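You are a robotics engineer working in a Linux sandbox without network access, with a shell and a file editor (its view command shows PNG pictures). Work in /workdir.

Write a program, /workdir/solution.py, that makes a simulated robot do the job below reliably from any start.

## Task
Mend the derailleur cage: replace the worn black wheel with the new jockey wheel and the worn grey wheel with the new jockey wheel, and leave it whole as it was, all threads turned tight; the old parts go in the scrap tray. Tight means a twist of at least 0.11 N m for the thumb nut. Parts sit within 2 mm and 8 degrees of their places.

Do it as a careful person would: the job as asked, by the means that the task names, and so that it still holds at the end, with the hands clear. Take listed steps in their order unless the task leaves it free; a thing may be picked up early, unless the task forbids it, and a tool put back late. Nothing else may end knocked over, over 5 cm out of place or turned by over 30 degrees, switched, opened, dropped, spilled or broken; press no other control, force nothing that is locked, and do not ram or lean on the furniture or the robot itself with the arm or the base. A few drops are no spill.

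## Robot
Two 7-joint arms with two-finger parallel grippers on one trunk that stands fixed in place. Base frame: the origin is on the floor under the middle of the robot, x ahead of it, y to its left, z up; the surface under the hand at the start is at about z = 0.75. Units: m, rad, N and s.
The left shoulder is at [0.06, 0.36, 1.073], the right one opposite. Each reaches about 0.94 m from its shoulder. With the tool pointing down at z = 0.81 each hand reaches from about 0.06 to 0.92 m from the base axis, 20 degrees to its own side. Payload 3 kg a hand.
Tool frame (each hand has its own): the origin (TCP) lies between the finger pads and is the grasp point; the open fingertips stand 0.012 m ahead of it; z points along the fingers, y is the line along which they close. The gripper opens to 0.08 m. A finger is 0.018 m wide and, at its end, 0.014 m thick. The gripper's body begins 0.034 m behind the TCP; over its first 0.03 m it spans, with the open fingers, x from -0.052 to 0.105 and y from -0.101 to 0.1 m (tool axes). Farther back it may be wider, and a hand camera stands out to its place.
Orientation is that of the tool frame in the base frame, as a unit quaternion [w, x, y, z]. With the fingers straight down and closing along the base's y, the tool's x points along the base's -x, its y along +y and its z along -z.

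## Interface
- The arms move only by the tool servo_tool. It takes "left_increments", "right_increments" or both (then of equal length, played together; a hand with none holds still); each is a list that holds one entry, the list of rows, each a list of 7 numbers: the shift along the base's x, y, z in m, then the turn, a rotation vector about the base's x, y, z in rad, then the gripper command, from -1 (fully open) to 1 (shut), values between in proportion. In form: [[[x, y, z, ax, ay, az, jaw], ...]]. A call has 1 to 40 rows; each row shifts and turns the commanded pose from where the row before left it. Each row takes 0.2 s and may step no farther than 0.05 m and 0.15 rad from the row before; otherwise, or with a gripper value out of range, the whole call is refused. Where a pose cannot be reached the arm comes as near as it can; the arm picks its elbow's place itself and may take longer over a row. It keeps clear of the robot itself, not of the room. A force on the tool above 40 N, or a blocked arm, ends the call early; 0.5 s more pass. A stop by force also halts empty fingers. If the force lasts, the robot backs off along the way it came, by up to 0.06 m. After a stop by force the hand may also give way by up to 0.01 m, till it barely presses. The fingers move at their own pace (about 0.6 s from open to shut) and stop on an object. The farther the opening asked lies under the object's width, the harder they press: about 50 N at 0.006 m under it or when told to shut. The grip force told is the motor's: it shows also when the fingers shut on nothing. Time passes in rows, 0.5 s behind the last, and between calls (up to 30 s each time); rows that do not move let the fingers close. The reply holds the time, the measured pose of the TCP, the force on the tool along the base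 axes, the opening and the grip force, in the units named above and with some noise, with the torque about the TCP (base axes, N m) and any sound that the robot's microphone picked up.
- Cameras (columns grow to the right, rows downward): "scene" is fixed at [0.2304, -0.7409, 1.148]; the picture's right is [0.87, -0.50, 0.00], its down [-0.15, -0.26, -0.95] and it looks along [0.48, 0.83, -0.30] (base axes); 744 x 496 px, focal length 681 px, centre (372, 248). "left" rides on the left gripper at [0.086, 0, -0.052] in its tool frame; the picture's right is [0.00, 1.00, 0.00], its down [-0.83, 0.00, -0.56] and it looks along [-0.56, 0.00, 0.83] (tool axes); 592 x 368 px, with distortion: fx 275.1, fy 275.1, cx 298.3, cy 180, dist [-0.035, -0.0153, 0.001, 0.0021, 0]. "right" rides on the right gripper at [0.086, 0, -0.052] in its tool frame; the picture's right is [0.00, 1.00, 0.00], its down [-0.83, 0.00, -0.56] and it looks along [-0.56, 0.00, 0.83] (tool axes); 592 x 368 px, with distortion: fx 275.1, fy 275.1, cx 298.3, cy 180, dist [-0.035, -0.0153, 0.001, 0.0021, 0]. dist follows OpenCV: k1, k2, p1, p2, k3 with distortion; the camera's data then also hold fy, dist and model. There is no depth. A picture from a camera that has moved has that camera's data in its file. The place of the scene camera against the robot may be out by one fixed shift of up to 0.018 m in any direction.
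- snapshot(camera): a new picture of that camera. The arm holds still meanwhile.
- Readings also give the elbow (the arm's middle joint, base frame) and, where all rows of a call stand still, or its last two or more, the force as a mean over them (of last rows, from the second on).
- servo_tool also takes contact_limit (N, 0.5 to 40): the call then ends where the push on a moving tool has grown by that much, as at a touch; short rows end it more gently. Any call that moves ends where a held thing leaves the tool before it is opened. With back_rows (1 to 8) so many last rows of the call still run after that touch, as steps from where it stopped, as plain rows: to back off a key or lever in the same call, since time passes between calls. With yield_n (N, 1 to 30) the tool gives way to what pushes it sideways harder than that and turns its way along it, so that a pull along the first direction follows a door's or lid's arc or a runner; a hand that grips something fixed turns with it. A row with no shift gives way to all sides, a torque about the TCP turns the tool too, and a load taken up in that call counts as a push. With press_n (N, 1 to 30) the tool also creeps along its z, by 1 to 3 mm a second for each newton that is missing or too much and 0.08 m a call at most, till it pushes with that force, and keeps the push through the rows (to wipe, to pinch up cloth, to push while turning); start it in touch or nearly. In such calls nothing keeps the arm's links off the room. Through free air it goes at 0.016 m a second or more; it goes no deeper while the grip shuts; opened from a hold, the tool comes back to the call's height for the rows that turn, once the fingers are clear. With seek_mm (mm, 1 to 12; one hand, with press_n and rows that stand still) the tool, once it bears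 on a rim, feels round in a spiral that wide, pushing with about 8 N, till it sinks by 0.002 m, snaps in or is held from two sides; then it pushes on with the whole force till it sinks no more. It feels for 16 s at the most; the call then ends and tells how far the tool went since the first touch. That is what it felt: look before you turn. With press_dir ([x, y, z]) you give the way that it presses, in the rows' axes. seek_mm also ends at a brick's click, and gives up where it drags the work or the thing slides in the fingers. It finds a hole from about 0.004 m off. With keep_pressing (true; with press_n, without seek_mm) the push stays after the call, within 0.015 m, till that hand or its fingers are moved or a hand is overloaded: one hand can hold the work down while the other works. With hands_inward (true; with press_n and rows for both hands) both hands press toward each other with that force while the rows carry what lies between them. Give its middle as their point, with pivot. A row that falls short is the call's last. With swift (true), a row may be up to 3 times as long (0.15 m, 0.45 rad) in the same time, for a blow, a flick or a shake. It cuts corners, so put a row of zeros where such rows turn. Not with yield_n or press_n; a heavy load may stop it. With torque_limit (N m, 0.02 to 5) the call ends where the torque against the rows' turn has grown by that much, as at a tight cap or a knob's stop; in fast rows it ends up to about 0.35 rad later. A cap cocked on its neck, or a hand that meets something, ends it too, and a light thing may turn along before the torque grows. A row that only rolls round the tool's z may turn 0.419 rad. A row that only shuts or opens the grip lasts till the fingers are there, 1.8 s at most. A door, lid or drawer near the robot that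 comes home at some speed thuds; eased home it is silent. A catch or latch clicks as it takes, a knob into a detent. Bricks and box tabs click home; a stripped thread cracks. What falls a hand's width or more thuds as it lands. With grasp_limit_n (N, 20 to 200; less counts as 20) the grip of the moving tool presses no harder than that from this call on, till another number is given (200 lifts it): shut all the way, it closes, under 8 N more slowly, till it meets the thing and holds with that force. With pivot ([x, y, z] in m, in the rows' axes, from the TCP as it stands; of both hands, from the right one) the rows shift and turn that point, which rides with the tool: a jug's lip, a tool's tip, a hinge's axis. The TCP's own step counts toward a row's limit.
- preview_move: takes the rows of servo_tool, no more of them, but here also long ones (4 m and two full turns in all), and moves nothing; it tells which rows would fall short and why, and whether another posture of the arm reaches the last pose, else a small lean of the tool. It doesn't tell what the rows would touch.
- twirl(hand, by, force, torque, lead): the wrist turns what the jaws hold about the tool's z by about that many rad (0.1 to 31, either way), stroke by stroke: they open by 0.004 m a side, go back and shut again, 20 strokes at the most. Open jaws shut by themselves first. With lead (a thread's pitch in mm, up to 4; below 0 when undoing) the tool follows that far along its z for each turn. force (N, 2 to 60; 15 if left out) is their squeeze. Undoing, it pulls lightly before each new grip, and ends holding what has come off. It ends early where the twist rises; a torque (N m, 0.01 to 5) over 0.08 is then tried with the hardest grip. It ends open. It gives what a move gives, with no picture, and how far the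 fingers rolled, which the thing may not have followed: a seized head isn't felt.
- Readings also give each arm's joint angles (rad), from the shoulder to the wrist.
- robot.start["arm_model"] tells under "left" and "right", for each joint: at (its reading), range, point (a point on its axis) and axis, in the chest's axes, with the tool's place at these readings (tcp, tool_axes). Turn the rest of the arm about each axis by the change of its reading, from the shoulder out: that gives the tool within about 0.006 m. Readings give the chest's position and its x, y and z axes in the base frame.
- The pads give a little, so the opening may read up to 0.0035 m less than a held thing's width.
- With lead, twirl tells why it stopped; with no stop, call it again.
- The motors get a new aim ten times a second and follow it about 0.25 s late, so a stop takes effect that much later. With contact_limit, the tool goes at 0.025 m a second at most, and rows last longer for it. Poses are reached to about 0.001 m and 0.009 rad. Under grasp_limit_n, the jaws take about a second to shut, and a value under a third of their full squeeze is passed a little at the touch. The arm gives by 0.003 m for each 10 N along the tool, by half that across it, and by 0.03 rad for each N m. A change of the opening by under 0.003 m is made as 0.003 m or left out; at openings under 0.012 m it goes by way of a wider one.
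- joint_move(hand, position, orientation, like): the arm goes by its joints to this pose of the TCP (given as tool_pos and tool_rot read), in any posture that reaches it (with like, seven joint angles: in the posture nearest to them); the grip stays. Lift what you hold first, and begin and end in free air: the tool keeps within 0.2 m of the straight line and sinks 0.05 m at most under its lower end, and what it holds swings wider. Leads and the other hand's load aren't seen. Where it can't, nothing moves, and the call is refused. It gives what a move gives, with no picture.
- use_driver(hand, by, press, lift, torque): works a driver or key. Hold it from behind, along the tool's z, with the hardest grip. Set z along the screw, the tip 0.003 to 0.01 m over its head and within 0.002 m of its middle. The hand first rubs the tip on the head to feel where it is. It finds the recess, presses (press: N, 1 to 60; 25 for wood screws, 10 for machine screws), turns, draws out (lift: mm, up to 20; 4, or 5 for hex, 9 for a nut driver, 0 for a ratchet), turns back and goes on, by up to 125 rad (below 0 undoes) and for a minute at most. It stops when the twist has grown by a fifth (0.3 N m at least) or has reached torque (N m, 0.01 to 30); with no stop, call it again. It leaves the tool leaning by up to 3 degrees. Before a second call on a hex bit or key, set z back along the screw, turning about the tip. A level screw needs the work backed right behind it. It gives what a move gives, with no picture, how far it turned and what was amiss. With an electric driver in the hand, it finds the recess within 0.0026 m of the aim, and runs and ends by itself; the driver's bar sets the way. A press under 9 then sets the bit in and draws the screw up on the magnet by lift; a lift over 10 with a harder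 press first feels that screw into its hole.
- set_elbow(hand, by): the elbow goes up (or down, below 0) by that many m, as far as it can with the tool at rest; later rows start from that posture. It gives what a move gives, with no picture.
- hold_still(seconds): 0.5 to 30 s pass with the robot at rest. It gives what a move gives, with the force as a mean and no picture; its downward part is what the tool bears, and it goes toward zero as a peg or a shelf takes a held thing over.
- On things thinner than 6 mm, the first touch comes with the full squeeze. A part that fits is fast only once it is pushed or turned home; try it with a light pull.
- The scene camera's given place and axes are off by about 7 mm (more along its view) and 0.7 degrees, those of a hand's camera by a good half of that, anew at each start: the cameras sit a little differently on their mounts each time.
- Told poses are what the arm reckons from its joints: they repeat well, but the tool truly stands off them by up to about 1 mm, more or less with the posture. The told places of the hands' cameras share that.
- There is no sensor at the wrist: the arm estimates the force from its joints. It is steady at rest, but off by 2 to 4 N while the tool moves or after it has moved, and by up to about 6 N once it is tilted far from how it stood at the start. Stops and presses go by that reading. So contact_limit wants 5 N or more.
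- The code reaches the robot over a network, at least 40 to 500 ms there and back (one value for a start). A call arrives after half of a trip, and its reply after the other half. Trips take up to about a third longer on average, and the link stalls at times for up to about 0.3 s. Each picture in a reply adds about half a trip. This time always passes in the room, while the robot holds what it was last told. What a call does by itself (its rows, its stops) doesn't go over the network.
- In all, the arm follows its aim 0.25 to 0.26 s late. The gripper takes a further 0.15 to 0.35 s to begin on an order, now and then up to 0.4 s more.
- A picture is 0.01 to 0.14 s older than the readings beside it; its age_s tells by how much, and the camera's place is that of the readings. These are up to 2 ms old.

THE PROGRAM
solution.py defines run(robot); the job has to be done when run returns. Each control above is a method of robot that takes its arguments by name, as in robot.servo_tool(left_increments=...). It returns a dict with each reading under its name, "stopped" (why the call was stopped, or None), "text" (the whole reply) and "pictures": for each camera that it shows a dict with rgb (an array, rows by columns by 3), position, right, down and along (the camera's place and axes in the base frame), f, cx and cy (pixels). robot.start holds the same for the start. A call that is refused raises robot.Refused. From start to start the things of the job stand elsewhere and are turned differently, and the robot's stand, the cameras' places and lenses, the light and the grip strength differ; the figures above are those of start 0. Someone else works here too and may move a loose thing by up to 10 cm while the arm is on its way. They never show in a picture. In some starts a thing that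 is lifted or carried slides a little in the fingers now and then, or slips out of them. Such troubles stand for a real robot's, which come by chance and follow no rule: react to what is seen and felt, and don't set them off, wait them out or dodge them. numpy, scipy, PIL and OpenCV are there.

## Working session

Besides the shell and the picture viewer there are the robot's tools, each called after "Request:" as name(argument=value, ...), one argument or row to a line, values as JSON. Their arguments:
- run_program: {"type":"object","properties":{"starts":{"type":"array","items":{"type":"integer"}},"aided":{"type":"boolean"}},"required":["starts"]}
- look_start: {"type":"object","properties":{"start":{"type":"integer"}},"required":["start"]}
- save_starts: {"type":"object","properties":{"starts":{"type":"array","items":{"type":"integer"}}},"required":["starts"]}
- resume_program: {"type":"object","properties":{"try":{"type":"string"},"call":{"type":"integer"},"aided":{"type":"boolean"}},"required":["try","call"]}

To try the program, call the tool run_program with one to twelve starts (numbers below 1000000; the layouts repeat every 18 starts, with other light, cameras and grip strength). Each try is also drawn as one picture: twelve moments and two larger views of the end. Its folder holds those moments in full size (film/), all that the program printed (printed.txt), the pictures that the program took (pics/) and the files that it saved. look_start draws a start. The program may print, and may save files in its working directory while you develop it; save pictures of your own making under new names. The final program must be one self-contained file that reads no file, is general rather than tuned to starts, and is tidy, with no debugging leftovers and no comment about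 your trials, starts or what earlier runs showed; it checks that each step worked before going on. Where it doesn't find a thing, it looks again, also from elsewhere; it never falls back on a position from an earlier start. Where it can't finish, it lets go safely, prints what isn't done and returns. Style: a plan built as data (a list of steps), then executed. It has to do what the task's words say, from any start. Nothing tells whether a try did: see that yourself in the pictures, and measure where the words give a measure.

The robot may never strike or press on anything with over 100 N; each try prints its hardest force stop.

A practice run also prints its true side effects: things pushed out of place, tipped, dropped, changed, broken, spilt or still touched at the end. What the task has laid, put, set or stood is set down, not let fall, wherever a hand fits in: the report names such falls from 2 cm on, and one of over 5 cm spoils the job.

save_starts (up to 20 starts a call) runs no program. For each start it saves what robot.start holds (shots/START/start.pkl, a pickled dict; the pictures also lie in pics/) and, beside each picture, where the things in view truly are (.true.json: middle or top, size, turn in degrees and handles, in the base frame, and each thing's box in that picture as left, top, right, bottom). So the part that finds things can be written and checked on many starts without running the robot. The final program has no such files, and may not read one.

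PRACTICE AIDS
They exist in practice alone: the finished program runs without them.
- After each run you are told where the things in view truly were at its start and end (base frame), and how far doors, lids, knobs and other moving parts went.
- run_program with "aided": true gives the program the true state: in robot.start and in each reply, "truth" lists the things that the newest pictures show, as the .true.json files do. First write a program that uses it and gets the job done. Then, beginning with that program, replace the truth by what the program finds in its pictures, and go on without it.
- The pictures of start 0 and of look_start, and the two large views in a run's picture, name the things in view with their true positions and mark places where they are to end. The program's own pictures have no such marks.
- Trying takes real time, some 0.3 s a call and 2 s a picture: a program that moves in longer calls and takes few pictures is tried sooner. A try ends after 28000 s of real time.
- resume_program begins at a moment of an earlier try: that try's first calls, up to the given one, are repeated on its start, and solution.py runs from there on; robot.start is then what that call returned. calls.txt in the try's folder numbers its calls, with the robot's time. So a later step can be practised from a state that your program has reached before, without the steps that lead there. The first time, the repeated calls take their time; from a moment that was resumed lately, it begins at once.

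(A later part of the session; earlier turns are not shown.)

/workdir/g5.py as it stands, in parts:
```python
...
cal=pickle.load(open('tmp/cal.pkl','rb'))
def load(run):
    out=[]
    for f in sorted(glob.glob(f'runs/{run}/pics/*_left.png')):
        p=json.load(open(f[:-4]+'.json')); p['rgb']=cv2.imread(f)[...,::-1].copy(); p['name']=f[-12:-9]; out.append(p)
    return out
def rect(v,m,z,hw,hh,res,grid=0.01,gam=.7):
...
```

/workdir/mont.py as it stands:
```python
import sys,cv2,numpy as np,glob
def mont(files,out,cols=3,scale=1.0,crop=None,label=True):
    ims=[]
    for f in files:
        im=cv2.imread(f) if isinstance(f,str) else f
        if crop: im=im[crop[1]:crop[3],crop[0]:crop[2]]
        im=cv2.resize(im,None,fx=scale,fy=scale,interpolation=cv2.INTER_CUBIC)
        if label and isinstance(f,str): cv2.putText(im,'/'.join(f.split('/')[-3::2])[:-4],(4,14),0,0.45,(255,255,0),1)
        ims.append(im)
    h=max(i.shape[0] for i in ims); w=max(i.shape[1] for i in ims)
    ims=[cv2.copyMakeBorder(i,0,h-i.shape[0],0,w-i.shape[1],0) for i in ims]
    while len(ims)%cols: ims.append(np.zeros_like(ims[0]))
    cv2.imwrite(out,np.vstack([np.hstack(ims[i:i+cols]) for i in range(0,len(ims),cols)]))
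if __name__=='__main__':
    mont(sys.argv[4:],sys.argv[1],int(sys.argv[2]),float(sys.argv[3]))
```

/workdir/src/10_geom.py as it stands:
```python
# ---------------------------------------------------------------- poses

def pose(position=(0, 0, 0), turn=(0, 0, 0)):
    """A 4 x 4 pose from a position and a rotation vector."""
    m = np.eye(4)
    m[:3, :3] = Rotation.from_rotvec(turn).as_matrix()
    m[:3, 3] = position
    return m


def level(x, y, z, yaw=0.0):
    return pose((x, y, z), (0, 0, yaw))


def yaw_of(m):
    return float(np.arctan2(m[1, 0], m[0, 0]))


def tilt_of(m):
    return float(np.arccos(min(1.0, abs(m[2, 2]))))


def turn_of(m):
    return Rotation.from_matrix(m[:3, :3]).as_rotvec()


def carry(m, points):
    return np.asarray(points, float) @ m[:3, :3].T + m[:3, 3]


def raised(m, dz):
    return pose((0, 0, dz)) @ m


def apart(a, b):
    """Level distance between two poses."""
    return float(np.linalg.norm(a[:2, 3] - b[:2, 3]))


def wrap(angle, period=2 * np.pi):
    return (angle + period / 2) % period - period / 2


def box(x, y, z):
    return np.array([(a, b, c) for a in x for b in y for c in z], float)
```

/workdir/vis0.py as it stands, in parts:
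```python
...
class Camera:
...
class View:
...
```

```bash
cd /workdir; for s in 0 10 4 14 15 3; do echo == $s; grep -E "^M " runs/007_start$s/log.txt | sed -E 's/\[0\.[0-9]+, 0\.[0-9]+, 0\.789\]//' | cut -c1-260; grep -i -E "sound|crack|click" runs/007_start$s/log.txt | cut -c1-300; done
```

```text
== 0
M start (-77.0, [0.661, 0.195, 0.823], -77.0, )
M undone (72.0, [0.661, 0.195, 0.823], -77.0, )
M twirl 0.15 (-73.0, [0.661, 0.195, 0.823], -77.0, ) the twist at the wrist rose to the torque asked for ['fingers rolled: 2.705', 'strokes: 3', 'stopped: the twist at the wrist rose to the torque asked for']
M -0.02 200 T 0.18 0.27 0.08 diff 0.19 dj -0.012 -0.009 50.0 0.0159 (-74.0, [0.661, 0.195, 0.823], -77.0, )
M -0.04 200 T 0.11 0.22 0.11 diff 0.11 dj -0.03 -0.003 50.1 0.0159 (-76.0, [0.661, 0.195, 0.823], -77.0, )
M -0.06 200 T 0.17 0.34 0.08 diff 0.26 dj -0.05 -0.009 50.1 0.0159 (-79.0, [0.661, 0.195, 0.823], -77.0, )
M -0.08 200 T 0.12 0.24 -0.01 diff 0.25 dj -0.065 -0.009 50.2 0.0159 (-82.0, [0.661, 0.195, 0.823], -77.0, )
M -0.1 200 T 0.15 0.34 0.09 diff 0.25 dj -0.083 -0.009 50.1 0.0159 (-87.0, [0.661, 0.195, 0.823], -77.0, )
M -0.15 200 T 0.34 0.4 0.13 diff 0.27 dj -0.134 -0.004 50.4 0.0162 (-93.0, [0.661, 0.195, 0.823], -77.0, )
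M -0.2 200 T 0.33 0.11 -0.02 diff 0.13 dj -0.178 -0.004 50.2 0.0167 (-94.0, [0.661, 0.195, 0.823], -77.0, )
M -0.3 200 T 0.03 -0.06 0.07 diff -0.13 dj -0.269 0.0 50.4 0.0165 (-94.0, [0.661, 0.195, 0.823], -77.0, )
M -0.5 200 T -0.01 0.25 0.08 diff 0.17 dj -0.443 -0.009 49.2 0.0167 (-95.0, [0.661, 0.195, 0.823], -77.0, )
== 10
M start (-96.0, [0.621, 0.056, 0.823], -96.0, )
M undone (57.0, [0.621, 0.056, 0.823], -96.0, )
M twirl 0.2 (-96.0, [0.621, 0.056, 0.823], -96.0, ) the twist at the wrist rose to the torque asked for ['fingers rolled: 2.688', 'strokes: 3', 'stopped: the twist at the wrist rose to the torque asked for']
M -0.02 200 T 0.15 0.12 -0.01 diff 0.13 dj -0.012 -0.009 49.2 0.016 (-97.0, [0.621, 0.056, 0.823], -96.0, )
M -0.04 200 T 0.08 0.26 0.1 diff 0.16 dj -0.034 -0.007 49.1 0.016 (-99.0, [0.621, 0.056, 0.823], -96.0, )
M -0.06 200 T 0.25 0.47 0.15 diff 0.32 dj -0.053 -0.007 49.2 0.016 (-102.0, [0.621, 0.056, 0.823], -96.0, )
M -0.08 200 T 0.32 0.27 -0.06 diff 0.33 dj -0.068 -0.009 49.3 0.016 (-106.0, [0.621, 0.056, 0.823], -96.0, )
M -0.1 200 T 0.14 0.49 0.16 diff 0.33 dj -0.087 -0.009 48.6 0.016 (-111.0, [0.621, 0.056, 0.823], -96.0, )
M -0.15 200 T 0.42 0.24 0.14 diff 0.1 dj -0.132 -0.007 49.3 0.0166 (-112.0, [0.621, 0.056, 0.823], -96.0, )
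M -0.2 200 T 0.14 0.12 0.01 diff 0.11 dj -0.174 -0.004 48.9 0.0169 (-112.0, [0.621, 0.056, 0.823], -96.0, )
M -0.3 200 T 0.02 -0.06 0.09 diff -0.15 dj -0.275 0.008 49.1 0.016 (-112.0, [0.621, 0.056, 0.823], -96.0, )
M -0.5 200 T -0.03 0.32 0.23 diff 0.09 dj -0.461 0.0 48.5 0.0169 (-113.0, [0.621, 0.056, 0.823], -96.0, )
== 4
M start (-113.0, [0.557, 0.169, 0.823], -113.0, )
M undone (60.0, [0.557, 0.169, 0.823], -113.0, )
M -2.0 20 T -0.01 0.01 0.08 diff -0.07 dj -1.782 -0.002 19.3 0.0164 (-53.0, [0.557, 0.169, 0.823], -113.0, )
M -0.3 20 T 0.08 0.08 0.1 diff -0.02 dj -0.262 0.0 19.1 0.0164 (-70.0, [0.557, 0.169, 0.823], -113.0, )
M -0.3 20 T 0.11 -0.04 -0.01 diff -0.03 dj -0.265 0.0 19.2 0.0164 (-87.0, [0.557, 0.169, 0.823], -113.0, )
M -0.3 20 T 0.0 0.06 -0.01 diff 0.07 dj -0.27 0.0 19.1 0.0164 (-103.0, [0.557, 0.169, 0.823], -113.0, )
M -0.3 20 T 0.04 0.19 0.09 diff 0.1 dj -0.258 0.0 22.5 0.0168 (-108.0, [0.557, 0.169, 0.823], -113.0, )
M -0.3 20 T 0.15 0.1 0.13 diff -0.03 dj -0.269 0.0 18.6 0.0172 (-109.0, [0.557, 0.169, 0.823], -113.0, )
M -0.02 200 T 0.17 -0.09 0.06 diff -0.15 dj -0.014 0.0 49.7 0.0168 (-108.0, [0.557, 0.169, 0.823], -113.0, )
M -0.04 200 T -0.07 -0.01 0.12 diff -0.13 dj -0.035 0.0 48.6 0.0164 (-108.0, [0.557, 0.169, 0.823], -113.0, )
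M -0.06 200 T 0.03 -0.09 0.01 diff -0.1 dj -0.05 0.0 49.1 0.016 (-108.0, [0.557, 0.169, 0.823], -113.0, )
M -0.08 200 T -0.11 -0.04 -0.01 diff -0.03 dj -0.068 0.0 48.8 0.016 (-107.0, [0.557, 0.169, 0.823], -113.0, )
M -0.1 200 T -0.08 -0.1 -0.28 diff 0.18 dj -0.08 -0.009 49.6 0.016 (-110.0, [0.557, 0.169, 0.823], -113.0, )
M -0.15 200 T 0.0 0.3 0.06 diff 0.24 dj -0.129 0.0 49.2 0.016 (-117.0, [0.557, 0.169, 0.823], -113.0, )
M -0.2 200 T 0.11 0.57 0.19 diff 0.38 dj -0.178 -0.009 49.2 0.016 (-126.0, [0.557, 0.169, 0.823], -113.0, )
M -0.3 200 T 0.35 0.27 0.1 diff 0.17 dj -0.27 -0.009 48.6 0.0168 (-130.0, [0.557, 0.169, 0.823], -113.0, )
M -0.5 200 T 0.01 -0.04 0.06 diff -0.1 dj -0.08 -0.002 48.5 0.0164 (-127.0, [0.563, 0.176, 0.823], -111.0, )
== 14
M start (-149.0, [0.633, 0.149, 0.823], -149.0, )
M undone (20.0, [0.633, 0.149, 0.823], -149.0, )
M -2.0 20 T 0.02 0.08 0.12 diff -0.04 dj -1.794 0.0 17.0 0.0163 (-95.0, [0.633, 0.149, 0.823], -149.0, )
M -0.3 20 T 0.13 0.05 0.07 diff -0.02 dj -0.269 0.0 16.4 0.0163 (-113.0, [0.633, 0.149, 0.823], -149.0, )
M -0.3 20 T 0.09 0.18 0.13 diff 0.05 dj -0.266 0.0 16.7 0.0163 (-129.0, [0.633, 0.149, 0.823], -149.0, )
M -0.3 20 T 0.16 0.2 0.05 diff 0.15 dj -0.267 -0.008 17.3 0.0163 (-144.0, [0.633, 0.149, 0.823], -149.0, )
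M -0.3 20 T 0.13 0.06 -0.04 diff 0.1 dj -0.267 0.0 23.1 0.0172 (-147.0, [0.633, 0.149, 0.823], -149.0, )
M -0.3 20 T -0.04 0.0 0.02 diff -0.02 dj -0.281 0.0 19.6 0.0169 (-147.0, [0.633, 0.149, 0.823], -149.0, )
M -0.02 200 T -0.01 0.05 0.05 diff 0.0 dj -0.016 0.0 42.4 0.0164 (-147.0, [0.633, 0.149, 0.823], -149.0, )
M -0.04 200 T 0.05 -0.08 0.01 diff -0.09 dj -0.031 0.0 42.9 0.0163 (-146.0, [0.633, 0.149, 0.823], -149.0, )
M -0.06 200 T -0.08 -0.06 0.05 diff -0.11 dj -0.054 0.0 43.1 0.016 (-146.0, [0.633, 0.149, 0.823], -149.0, )
M -0.08 200 T -0.02 0.04 0.02 diff 0.02 dj -0.066 -0.002 43.4 0.0159 (-147.0, [0.633, 0.149, 0.823], -149.0, )
M -0.1 200 T 0.03 0.08 0.06 diff 0.02 dj -0.086 -0.008 43.4 0.016 (-151.0, [0.633, 0.149, 0.823], -149.0, )
M -0.15 200 T 0.04 0.15 0.0 diff 0.15 dj -0.127 -0.009 42.8 0.016 (-158.0, [0.633, 0.149, 0.823], -149.0, )
M -0.2 200 T 0.13 0.12 -0.03 diff 0.15 dj -0.18 -0.009 43.1 0.0165 (-163.0, [0.633, 0.149, 0.823], -149.0, )
M -0.3 200 T 0.04 0.02 0.09 diff -0.07 dj -0.28 0.0 43.0 0.0169 (-163.0, [0.633, 0.149, 0.823], -149.0, )
M -0.5 200 T 0.06 -0.24 0.07 diff -0.31 dj -0.023 -0.003 42.8 0.0161 (-162.0, [0.635, 0.158, 0.823], -149.0, )
== 15
M start (-137.0, [0.633, 0.156, 0.823], -137.0, )
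M 0.02 200 T 0.01 0.07 0.01 diff 0.06 dj 0.017 0.0 44.3 0.0166 (-137.0, [0.633, 0.156, 0.823], -137.0, )
M 0.04 200 T 0.17 -0.02 -0.1 diff 0.08 dj 0.039 -0.002 44.0 0.0163 (-137.0, [0.633, 0.156, 0.823], -137.0, )
M 0.06 200 T 0.04 0.0 -0.08 diff 0.08 dj 0.049 0.002 44.1 0.0161 (-137.0, [0.633, 0.156, 0.823], -137.0, )
M 0.1 200 T 0.13 -0.2 -0.05 diff -0.15 dj 0.084 0.0 44.3 0.0158 (-137.0, [0.633, 0.156, 0.823], -137.0, )
M 0.1 200 T -0.01 -0.05 0.05 diff -0.1 dj 0.086 0.0 43.5 0.0158 (-133.0, [0.633, 0.156, 0.823], -137.0, )
M 0.1 200 T 0.05 0.02 0.09 diff -0.07 dj 0.089 0.0 44.1 0.0158 (-127.0, [0.633, 0.156, 0.823], -137.0, )
M undone (45.0, [0.633, 0.156, 0.823], -137.0, )
M twirl 0.13 (-132.0, [0.633, 0.156, 0.823], -137.0, ) the twist at the wrist rose to the torque asked for ['fingers rolled: 2.967', 'strokes: 3', 'stopped: the twist at the wrist rose to the torque asked for']
M twirl 0.16 (-133.0, [0.633, 0.156, 0.823], -137.0, ) the twist at the wrist rose to the torque asked for ['fingers rolled: 0.035', 'strokes: 2', 'stopped: the twist at the wrist rose to the torque asked for']
M twirl 0.2 (-134.0, [0.633, 0.156, 0.823], -137.0, ) None ['fingers rolled: 2.007', 'strokes: 3']
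M twirl 0.25 (-135.0, [0.633, 0.156, 0.823], -137.0, ) None ['fingers rolled: 2.007', 'strokes: 4']
M twirl 0.3 (-137.0, [0.633, 0.156, 0.823], -137.0, ) None ['fingers rolled: 2.007', 'strokes: 3']
M twirl 0.4 (-137.0, [0.633, 0.156, 0.823], -137.0, ) None ['fingers rolled: 2.007', 'strokes: 3']
M twirl 0.6 (-137.0, [0.633, 0.156, 0.823], -137.0, ) None ['fingers rolled: 2.007', 'strokes: 2']
M 0.02 200 T 0.03 0.04 0.06 diff -0.02 dj 0.018 0.0 43.8 0.0168 (-137.0, [0.633, 0.155, 0.823], -137.0, )
M 0.04 200 T 0.02 -0.02 -0.03 diff 0.01 dj 0.036 0.002 44.0 0.0168 (-137.0, [0.633, 0.155, 0.823], -137.0, )
M 0.06 200 T -0.06 -0.12 -0.11 diff -0.01 dj 0.049 0.0 44.2 0.0168 (-137.0, [0.633, 0.155, 0.823], -137.0, )
M 0.1 200 T -0.03 0.15 0.01 diff 0.14 dj 0.085 0.0 43.9 0.0163 (-137.0, [0.633, 0.155, 0.823], -137.0, )
M 0.1 200 T 0.13 -0.11 -0.05 diff -0.06 dj 0.089 0.0 43.5 0.0158 (-137.0, [0.633, 0.155, 0.823], -137.0, )
M 0.1 200 T -0.05 -0.24 -0.15 diff -0.09 dj 0.085 0.0 44.0 0.0158 (-133.0, [0.633, 0.155, 0.823], -137.0, )
== 3
M start (-163.0, [0.621, 0.091, 0.823], -163.0, )
M 0.02 200 T -0.07 -0.07 0.09 diff -0.16 dj 0.018 0.0 36.8 0.0162 (-162.0, [0.621, 0.091, 0.823], -163.0, )
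M 0.04 200 T 0.01 0.01 0.09 diff -0.08 dj 0.035 0.005 36.6 0.0162 (-159.0, [0.621, 0.091, 0.823], -163.0, )
M 0.06 200 T -0.08 -0.09 0.02 diff -0.11 dj 0.052 0.007 37.1 0.0162 (-155.0, [0.621, 0.091, 0.823], -163.0, )
M 0.1 200 T -0.13 -0.01 0.05 diff -0.06 dj 0.089 0.0 37.1 0.0162 (-149.0, [0.621, 0.091, 0.823], -163.0, )
M 0.1 200 T -0.04 -0.03 -0.03 diff 0.0 dj 0.093 0.0 37.1 0.0162 (-142.0, [0.621, 0.091, 0.823], -163.0, )
M 0.1 200 T -0.06 0.1 0.13 diff -0.03 dj 0.086 0.0 37.2 0.0159 (-135.0, [0.621, 0.091, 0.823], -163.0, )
M undone (37.0, [0.621, 0.091, 0.823], -163.0, )
M twirl 0.13 (-159.0, [0.621, 0.091, 0.823], -163.0, ) the twist at the wrist rose to the torque asked for ['fingers rolled: 3.543', 'strokes: 3', 'stopped: the twist at the wrist rose to the torque asked for']
M twirl 0.16 (-161.0, [0.621, 0.091, 0.823], -163.0, ) the twist at the wrist rose to the torque asked for ['fingers rolled: 0.017', 'strokes: 2', 'stopped: the twist at the wrist rose to the torque asked for']
M twirl 0.2 (-162.0, [0.621, 0.091, 0.823], -163.0, ) the twist at the wrist rose to the torque asked for ['fingers rolled: 0.768', 'strokes: 2', 'stopped: the twist at the wrist rose to the torque asked for']
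M twirl 0.25 (-163.0, [0.621, 0.091, 0.823], -164.0, ) None ['fingers rolled: 2.007', 'strokes: 2']
M twirl 0.3 (-163.0, [0.621, 0.091, 0.823], -164.0, ) None ['fingers rolled: 2.007', 'strokes: 2']
M twirl 0.4 (-163.0, [0.621, 0.091, 0.823], -164.0, ) None ['fingers rolled: 2.007', 'strokes: 3']
M twirl 0.6 (-163.0, [0.621, 0.091, 0.823], -164.0, ) None ['fingers rolled: 2.007', 'strokes: 2']
M 0.02 200 T 0.01 -0.21 -0.09 diff -0.12 dj 0.012 0.0 36.8 0.017 (-163.0, [0.621, 0.091, 0.823], -164.0, )
M 0.04 200 T -0.03 0.03 0.0 diff 0.03 dj 0.033 0.0 37.5 0.0167 (-163.0, [0.621, 0.091, 0.823], -164.0, )
M 0.06 200 T 0.1 0.09 0.04 diff 0.05 dj 0.055 0.0 36.8 0.0165 (-163.0, [0.621, 0.091, 0.823], -164.0, )
M 0.1 200 T 0.11 0.24 0.02 diff 0.22 dj 0.088 0.0 37.3 0.0162 (-163.0, [0.621, 0.091, 0.823], -164.0, )
M 0.1 200 T 0.13 -0.1 -0.01 diff -0.09 dj 0.079 0.001 37.3 0.0159 (-163.0, [0.621, 0.091, 0.823], -164.0, )
M 0.1 200 T 0.03 -0.03 0.14 diff -0.17 dj 0.087 0.009 37.4 0.0159 (-158.0, [0.621, 0.091, 0.823], -164.0, )
```

```bash
cd /workdir; cat > lay.py <<'EOF'
import json,glob,numpy as np
def truth(s):
    T={}
    for c in('scene','left','right'):
        for t in json.load(open(f'/workdir/shots/{s}/pics/000_{c}.true.json'))['things']:
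            if 'centre' in t and not any(np.allclose(t['centre'],o['centre']) for o in T.get(t['name'],[])): T.setdefault(t['name'],[]).append(t)
    return T
if __name__=='__main__':
    import pickle
    for s in range(18):
        T=truth(s); st=pickle.load(open(f'shots/{s}/start.pkl','rb'))
        def f(n,i=0):
            if n not in T or len(T[n])<=i: return '   -   '
            t=T[n][i]; c=np.array(t['centre'][:2]); return f"({c[0]:.2f},{c[1]:+.2f},{t['yaw']:4.0f}) L{np.linalg.norm(c-(.06,.36)):.2f} R{np.linalg.norm(c-(.06,-.36)):.2f}"
        print(s,'cage',f('rear derailleur'),'| board',f('jockey wheel board'),'| tray',f('scrap tray'),'| leaf',f('derailleur leaflet')[:18],'| L',np.round(st['left_tool_pos'],2),'R',np.round(st['right_tool_pos'],2))
    print(st['arm_model']['left']); print(st.keys())
EOF
python3 lay.py; python3 mont.py tmp/m.png 3 0.75 shots/{2,9,16}/pics/000_scene.png shots/{2,9,16}/pics/000_left.png shots/{2,9,16}/pics/000_right.png
```

```text
0 cage (0.67,+0.16, -77) L0.64 R0.80 | board (0.56,+0.41, -81) L0.51 R0.92 | tray (0.54,-0.06, -83) L0.63 R0.57 | leaf (0.79,-0.22, -86)  | L [0.42 0.29 1.07] R [ 0.66 -0.13  1.05]
1 cage (0.75,+0.10, -76) L0.74 R0.83 | board (0.67,+0.35, -92) L0.61 R0.93 | tray (0.65,-0.09, -87) L0.74 R0.65 | leaf (0.86,-0.31, -87)  | L [0.45 0.31 1.05] R [ 0.58 -0.16  1.02]
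2 cage (0.68,+0.02,-142) L0.71 R0.72 | board    -    | tray (0.55,-0.13,-120) L0.69 R0.54 | leaf (0.63,-0.41,-118)  | L [0.48 0.2  1.1 ] R [ 0.57 -0.17  0.99]
3 cage (0.66,+0.10,-163) L0.65 R0.75 | board (0.63,+0.31, -93) L0.57 R0.88 | tray (0.61,-0.14, -86) L0.74 R0.59 | leaf (0.84,-0.34, -90)  | L [0.56 0.32 1.1 ] R [ 0.64 -0.16  1.1 ]
4 cage (0.57,+0.20,-113) L0.54 R0.76 | board (0.54,+0.43, -78) L0.49 R0.93 | tray (0.54,-0.04, -82) L0.62 R0.58 | leaf (0.75,-0.20, -83)  | L [0.47 0.49 1.1 ] R [ 0.41 -0.03  1.07]
5 cage (0.73,+0.15, -55) L0.70 R0.84 | board (0.67,+0.42, -83) L0.62 R0.99 | tray (0.67,-0.06, -84) L0.74 R0.68 | leaf (0.92,-0.24, -81)  | L [0.5  0.43 1.1 ] R [ 0.64 -0.13  1.03]
6 cage (0.56,+0.33, -16) L0.51 R0.86 | board (0.44,+0.55, -68) L0.42 R0.98 | tray (0.62,+0.12, -57) L0.61 R0.74 | leaf    -    | L [0.42 0.51 1.03] R [0.48 0.04 1.  ]
7 cage (0.55,-0.11, -85) L0.68 R0.55 | board (0.65,+0.17, -99) L0.62 R0.79 | tray (0.70,-0.14,  79) L0.82 R0.68 | leaf (0.65,-0.56, -95)  | L [0.64 0.19 1.09] R [ 0.5  -0.29  1.09]
8 cage (0.66,+0.04, -95) L0.68 R0.72 | board (0.61,+0.28, -88) L0.55 R0.85 | tray (0.52,-0.15, -95) L0.69 R0.50 | leaf (0.71,-0.39, -94)  | L [0.51 0.25 1.1 ] R [ 0.64 -0.25  1.05]
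9 cage (0.66,-0.18,-133) L0.81 R0.63 | board (0.71,+0.10,-102) L0.70 R0.80 | tray (0.52,-0.35,-105) L0.85 R0.46 | leaf (0.65,-0.60,-100)  | L [0.48 0.05 1.03] R [ 0.39 -0.34  1.03]
10 cage (0.62,+0.09, -96) L0.62 R0.72 | board (0.57,+0.38, -87) L0.51 R0.89 | tray (0.60,-0.10, -80) L0.71 R0.61 | leaf (0.85,-0.28, -85)  | L [0.52 0.32 1.01] R [ 0.58 -0.17  1.04]
11 cage (0.63,+0.02, -22) L0.67 R0.68 | board (0.65,+0.23, -83) L0.60 R0.84 | tray (0.55,-0.24, -92) L0.77 R0.50 | leaf (0.76,-0.45, -85)  | L [0.63 0.31 1.06] R [ 0.57 -0.22  1.04]
12 cage (0.67,+0.07,-137) L0.68 R0.75 | board (0.63,+0.37, -79) L0.57 R0.92 | tray (0.57,-0.12, -90) L0.70 R0.57 | leaf (0.80,-0.32, -84)  | L [0.51 0.3  1.  ] R [ 0.63 -0.2   1.05]
13 cage (0.55,+0.02,-114) L0.59 R0.62 | board (0.57,+0.28,-103) L0.51 R0.81 | tray (0.53,-0.18, -88) L0.71 R0.50 | leaf (0.74,-0.40, -88)  | L [0.63 0.27 1.09] R [ 0.48 -0.19  1.01]
14 cage (0.66,+0.17,-149) L0.63 R0.80 | board (0.53,+0.41, -81) L0.47 R0.90 | tray (0.58,-0.09, -77) L0.69 R0.59 | leaf (0.83,-0.23, -74)  | L [0.5  0.4  1.03] R [ 0.59 -0.04  1.05]
15 cage (0.66,+0.18,-137) L0.63 R0.81 | board (0.56,+0.39, -85) L0.50 R0.90 | tray (0.60,-0.03, -78) L0.67 R0.63 | leaf (0.87,-0.20, -77)  | L [0.51 0.36 1.06] R [ 0.55 -0.11  1.02]
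16 cage (0.65,-0.01,-113) L0.70 R0.69 | board (0.70,+0.26, -83) L0.65 R0.89 | tray (0.64,-0.22, -90) L0.82 R0.59 | leaf (0.86,-0.42, -92)  | L [0.61 0.24 1.02] R [ 0.62 -0.3   1.03]
17 cage (0.58,-0.00, -79) L0.63 R0.63 | board (0.61,+0.25, -94) L0.56 R0.82 | tray (0.50,-0.25, -94) L0.75 R0.45 | leaf (0.70,-0.46, -90)  | L [0.55 0.27 1.04] R [ 0.51 -0.24  1.06]
{'at': [0.0925, -0.09983, 0.085, 2.26963, 0.00977, 0.97093, 0.17069], 'range': [[-2.86234, 2.86234], [-1.72788, 1.72788], [-2.86234, 2.86234], [0.10472, 3.03687], [-2.86234, 2.86234], [-0.57596, 3.12414], [-3.64774, 2.07694]], 'point': [[0.06, 0.36, 0.0], [0.06, 0.36, 0.0], [0.0286, 0.3629, 0.3144], [0.1094, 0.3484, 0.3226], [0.4676, 0.2856, 0.1741], [0.4676, 0.2856, 0.1741], [0.5543, 0.2706, 0.0672]], 'axis': [[0.0, 0.0, -1.0], [0.0925, 0.9957, 0.0], [0.0993, -0.0092, -0.995], [0.1762, 0.9843, 0.0085], [-0.8136, 0.1408, 0.5641], [0.1707, 0.9853, 0.0004], [-0.0006, -0.0003, 1.0]], 'slides': [False, False, False, False, False, False, False], 'tcp': [0.5544, 0.2706, -0.0328], 'tool_axes': [[-1.0, 0.0009, -0.0006], [0.0009, 1.0, 0.0003], [0.0006, 0.0003, -1.0]]}
dict_keys(['stopped', 'text', 'time_s', 'left_tool_pos', 'left_tool_rot', 'left_force', 'left_wrist_torque', 'left_gripper_width', 'left_finger_force', 'left_joint angles', 'left_elbow', 'right_tool_pos', 'right_tool_rot', 'right_force', 'right_wrist_torque', 'right_gripper_width', 'right_finger_force', 'right_joint angles', 'right_elbow', 'chest position', 'chest axes', 'pictures', 'arm_model'])
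```

View /workdir/tmp/m.png

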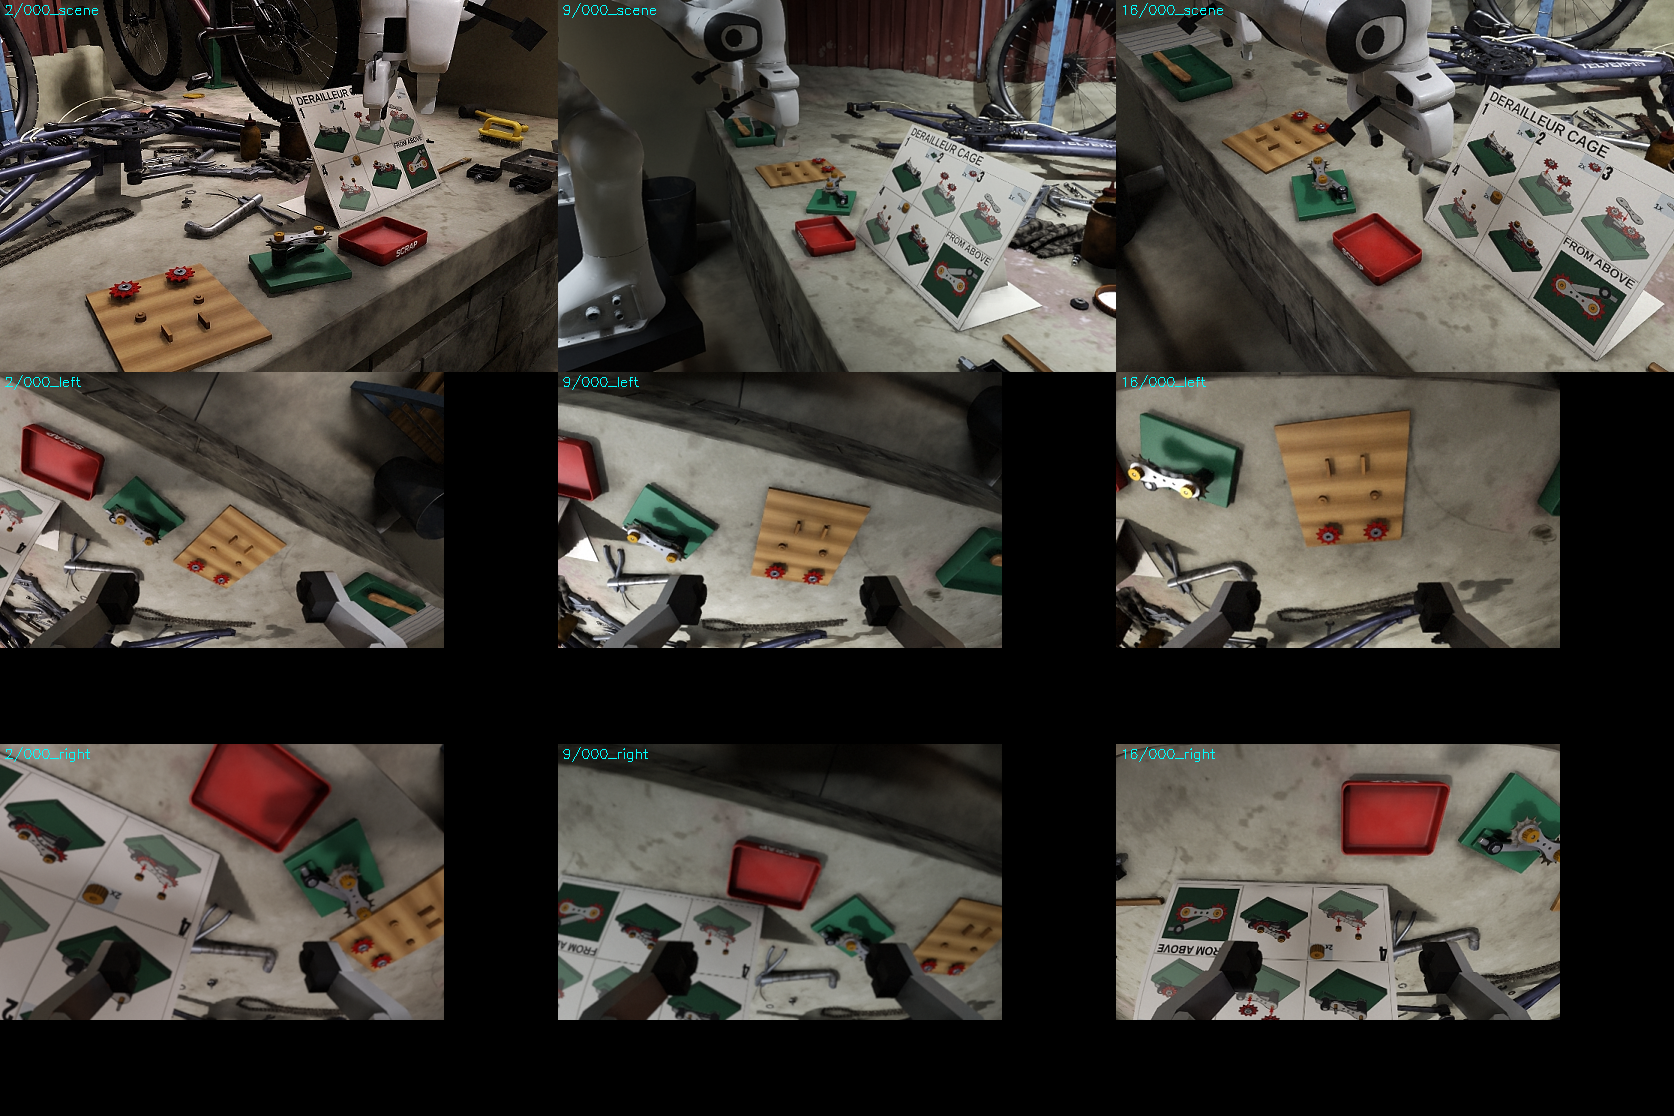

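```bash
cd /workdir; python3 - <<'EOF'
from lay import *
for s in range(18):
    T=truth(s); c=T['rear derailleur'][0]; y=np.radians(c['yaw']); u=np.array([np.cos(y),np.sin(y)])
    print(s,[round(float((np.array(T[n][0]['centre'][:2])-c['centre'][:2])@u),3) for n in('worn black wheel','worn grey wheel') if n in T],end='; ')
EOF
for r in 004_start0 004_start4 005_start0 006_start10 006_start14; do echo; echo $r $(ls runs/$r/pics/*_left.png | sed 's/.*pics\///; s/_left.png//'); done
```

```text
0 [-0.036, 0.038]; 1 [-0.036, 0.038]; 2 [-0.037, 0.037]; 3 [-0.036, 0.038]; 4 [-0.037, 0.038]; 5 [-0.037, 0.037]; 6 [-0.037, 0.037]; 7 [-0.036, 0.037]; 8 [-0.037, 0.037]; 9 [-0.037, 0.037]; 10 [-0.036, 0.037]; 11 [-0.037, 0.038]; 12 [-0.037, 0.037]; 13 [-0.036, 0.037]; 14 [-0.037, 0.038]; 15 [-0.037, 0.037]; 16 [-0.036, 0.038]; 17 [-0.037, 0.038]; 
004_start0 000 005 008 011 014 016 018 020

004_start4 000 005 008 011 013 015 017

005_start0 000 008 021 034 038 040 048 052 060 073 085 089 091 099 102 104 106 109 111 113 115 117 121 123 126 129 131 134 136 138 141 145 148 150 152 155 157 159 162 165 169 171 173 175 177 179 182 184

006_start10 000 032 042 073 082 086 092 098 104 109 115 121 124 129 133 142 146 152 157 163 168 174 177 179 181 183

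006_start14 000 032 042 073 082 086 092 097 101 106 110 116 120 125 128 137 143 149 154 160 166 171 174 176 178 181
```

```bash
cd /workdir; python3 mont.py tmp/m.png 3 0.95 runs/006_start10/pics/{042,086,124,133,174,183}_left.png runs/006_start14/pics/{143,181}_left.png runs/005_start0/pics/{109,126,150,165}_left.png
```

```text
(no output)
```

View /workdir/tmp/m.png

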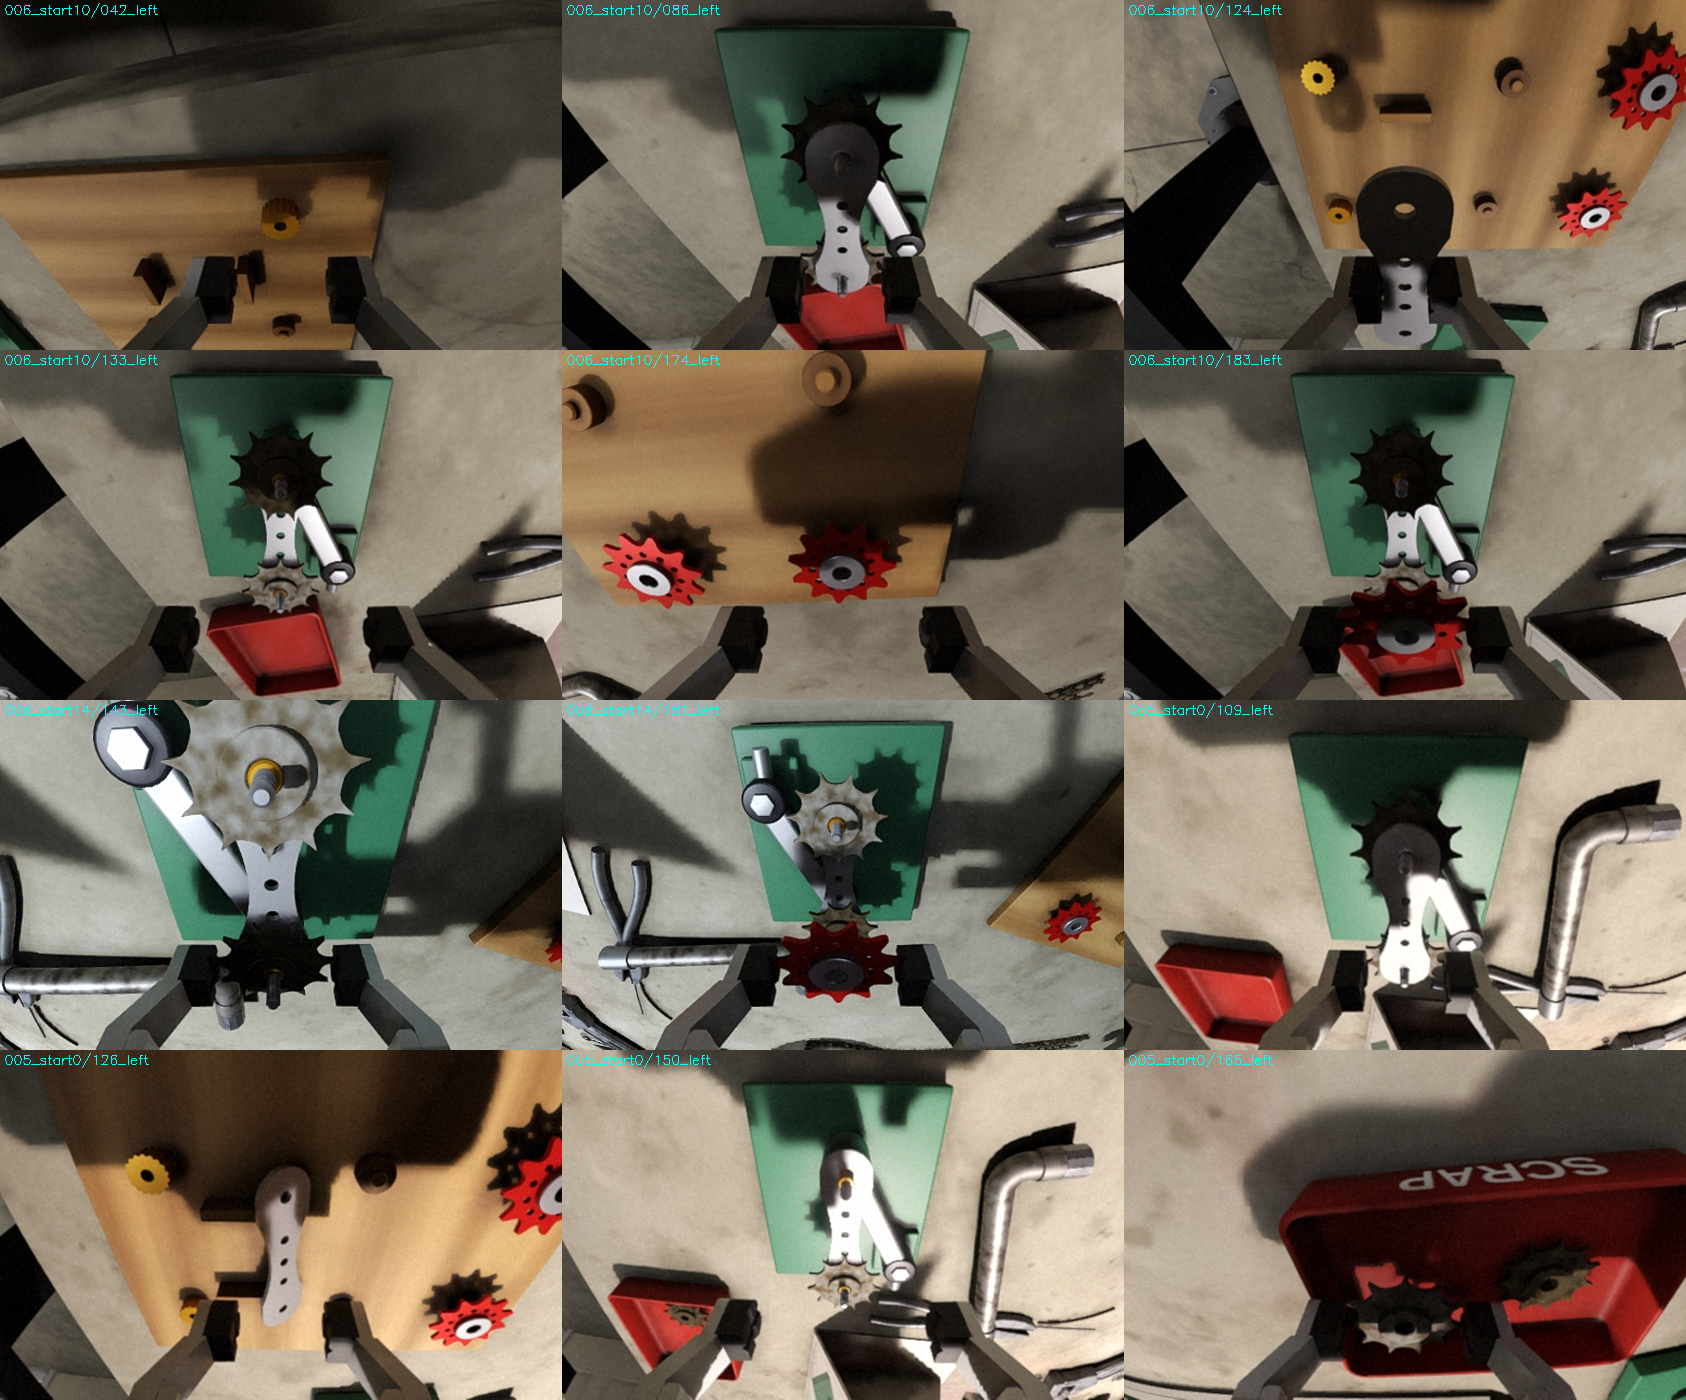

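```bash
cd /workdir; cat > g6.py <<'EOF'
from g5 import *
P={p['name']:p for p in load('006_start14')}; cam=Camera(P['000'])
L=pickle.load(open('runs/006_start14/log.pkl','rb'))
v=View(P['143'],cam)
a=rect(v,level(0.633,0.149,0.75,0),0.0605+0.001,0.032,0.032,0.0001,grid=0.005)
P={p['name']:p for p in load('006_start10')}; cam=Camera(P['000']); cam.error=cal['005_start10'][0]
b=rect(View(P['174'],cam),level(0.657,0.333,0.75,0),0.0225,0.032,0.032,0.0001,grid=0.005)
c=rect(View(P['133'],cam),level(0.629,0.129,0.75,0),0.0615,0.032,0.032,0.0001,grid=0.005,gam=.45)
mont([a,b,c],'tmp/a.png',3,0.85)
EOF
python3 g6.py
cat > g7.py <<'EOF'
from vis0 import *
import glob,json,sys
from mont import mont
files=sys.argv[1:]
def masks(rgb,white):
    l=np.log(cv2.GaussianBlur((rgb/white).astype(np.float32),(0,0),1.0)+3)
    a=l[...,0]-l[...,1]; b=l[...,1]-l[...,2]
    box=lambda a0,a1,b0,b1:(a>a0)&(a<a1)&(b>b0)&(b<b1)
    out=np.zeros(rgb.shape,np.uint8)+60
    out[box(-3,-.17,-.05,.7)]=(0,200,0); out[box(.45,4,-.4,.35)]=(0,0,255); out[box(.1,.45,.2,.7)]=(30,110,170); out[box(-.05,.55,.7,4)]=(0,255,255)
    return out
ims=[]
for f in files:
    rgb=cv2.imread(f)[...,::-1].astype(np.float32); f0=f[:f.rfind('/')]+'/000'+f[f.rfind('_'):]
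    cam=Camera({'rgb':cv2.imread(f0)[...,::-1]}); ims.append(masks(rgb,cam.white))
mont(ims,'tmp/b.png',4,0.7)
EOF
python3 g7.py runs/006_start10/pics/{042,086,124,174,183}_left.png runs/006_start14/pics/{042,143,181}_left.png runs/005_start0/pics/{109,126,150,165}_left.png runs/006_start15/pics/{057,061,076}_left.png runs/006_start14/pics/082_left.png
```

```text
(no output)
```

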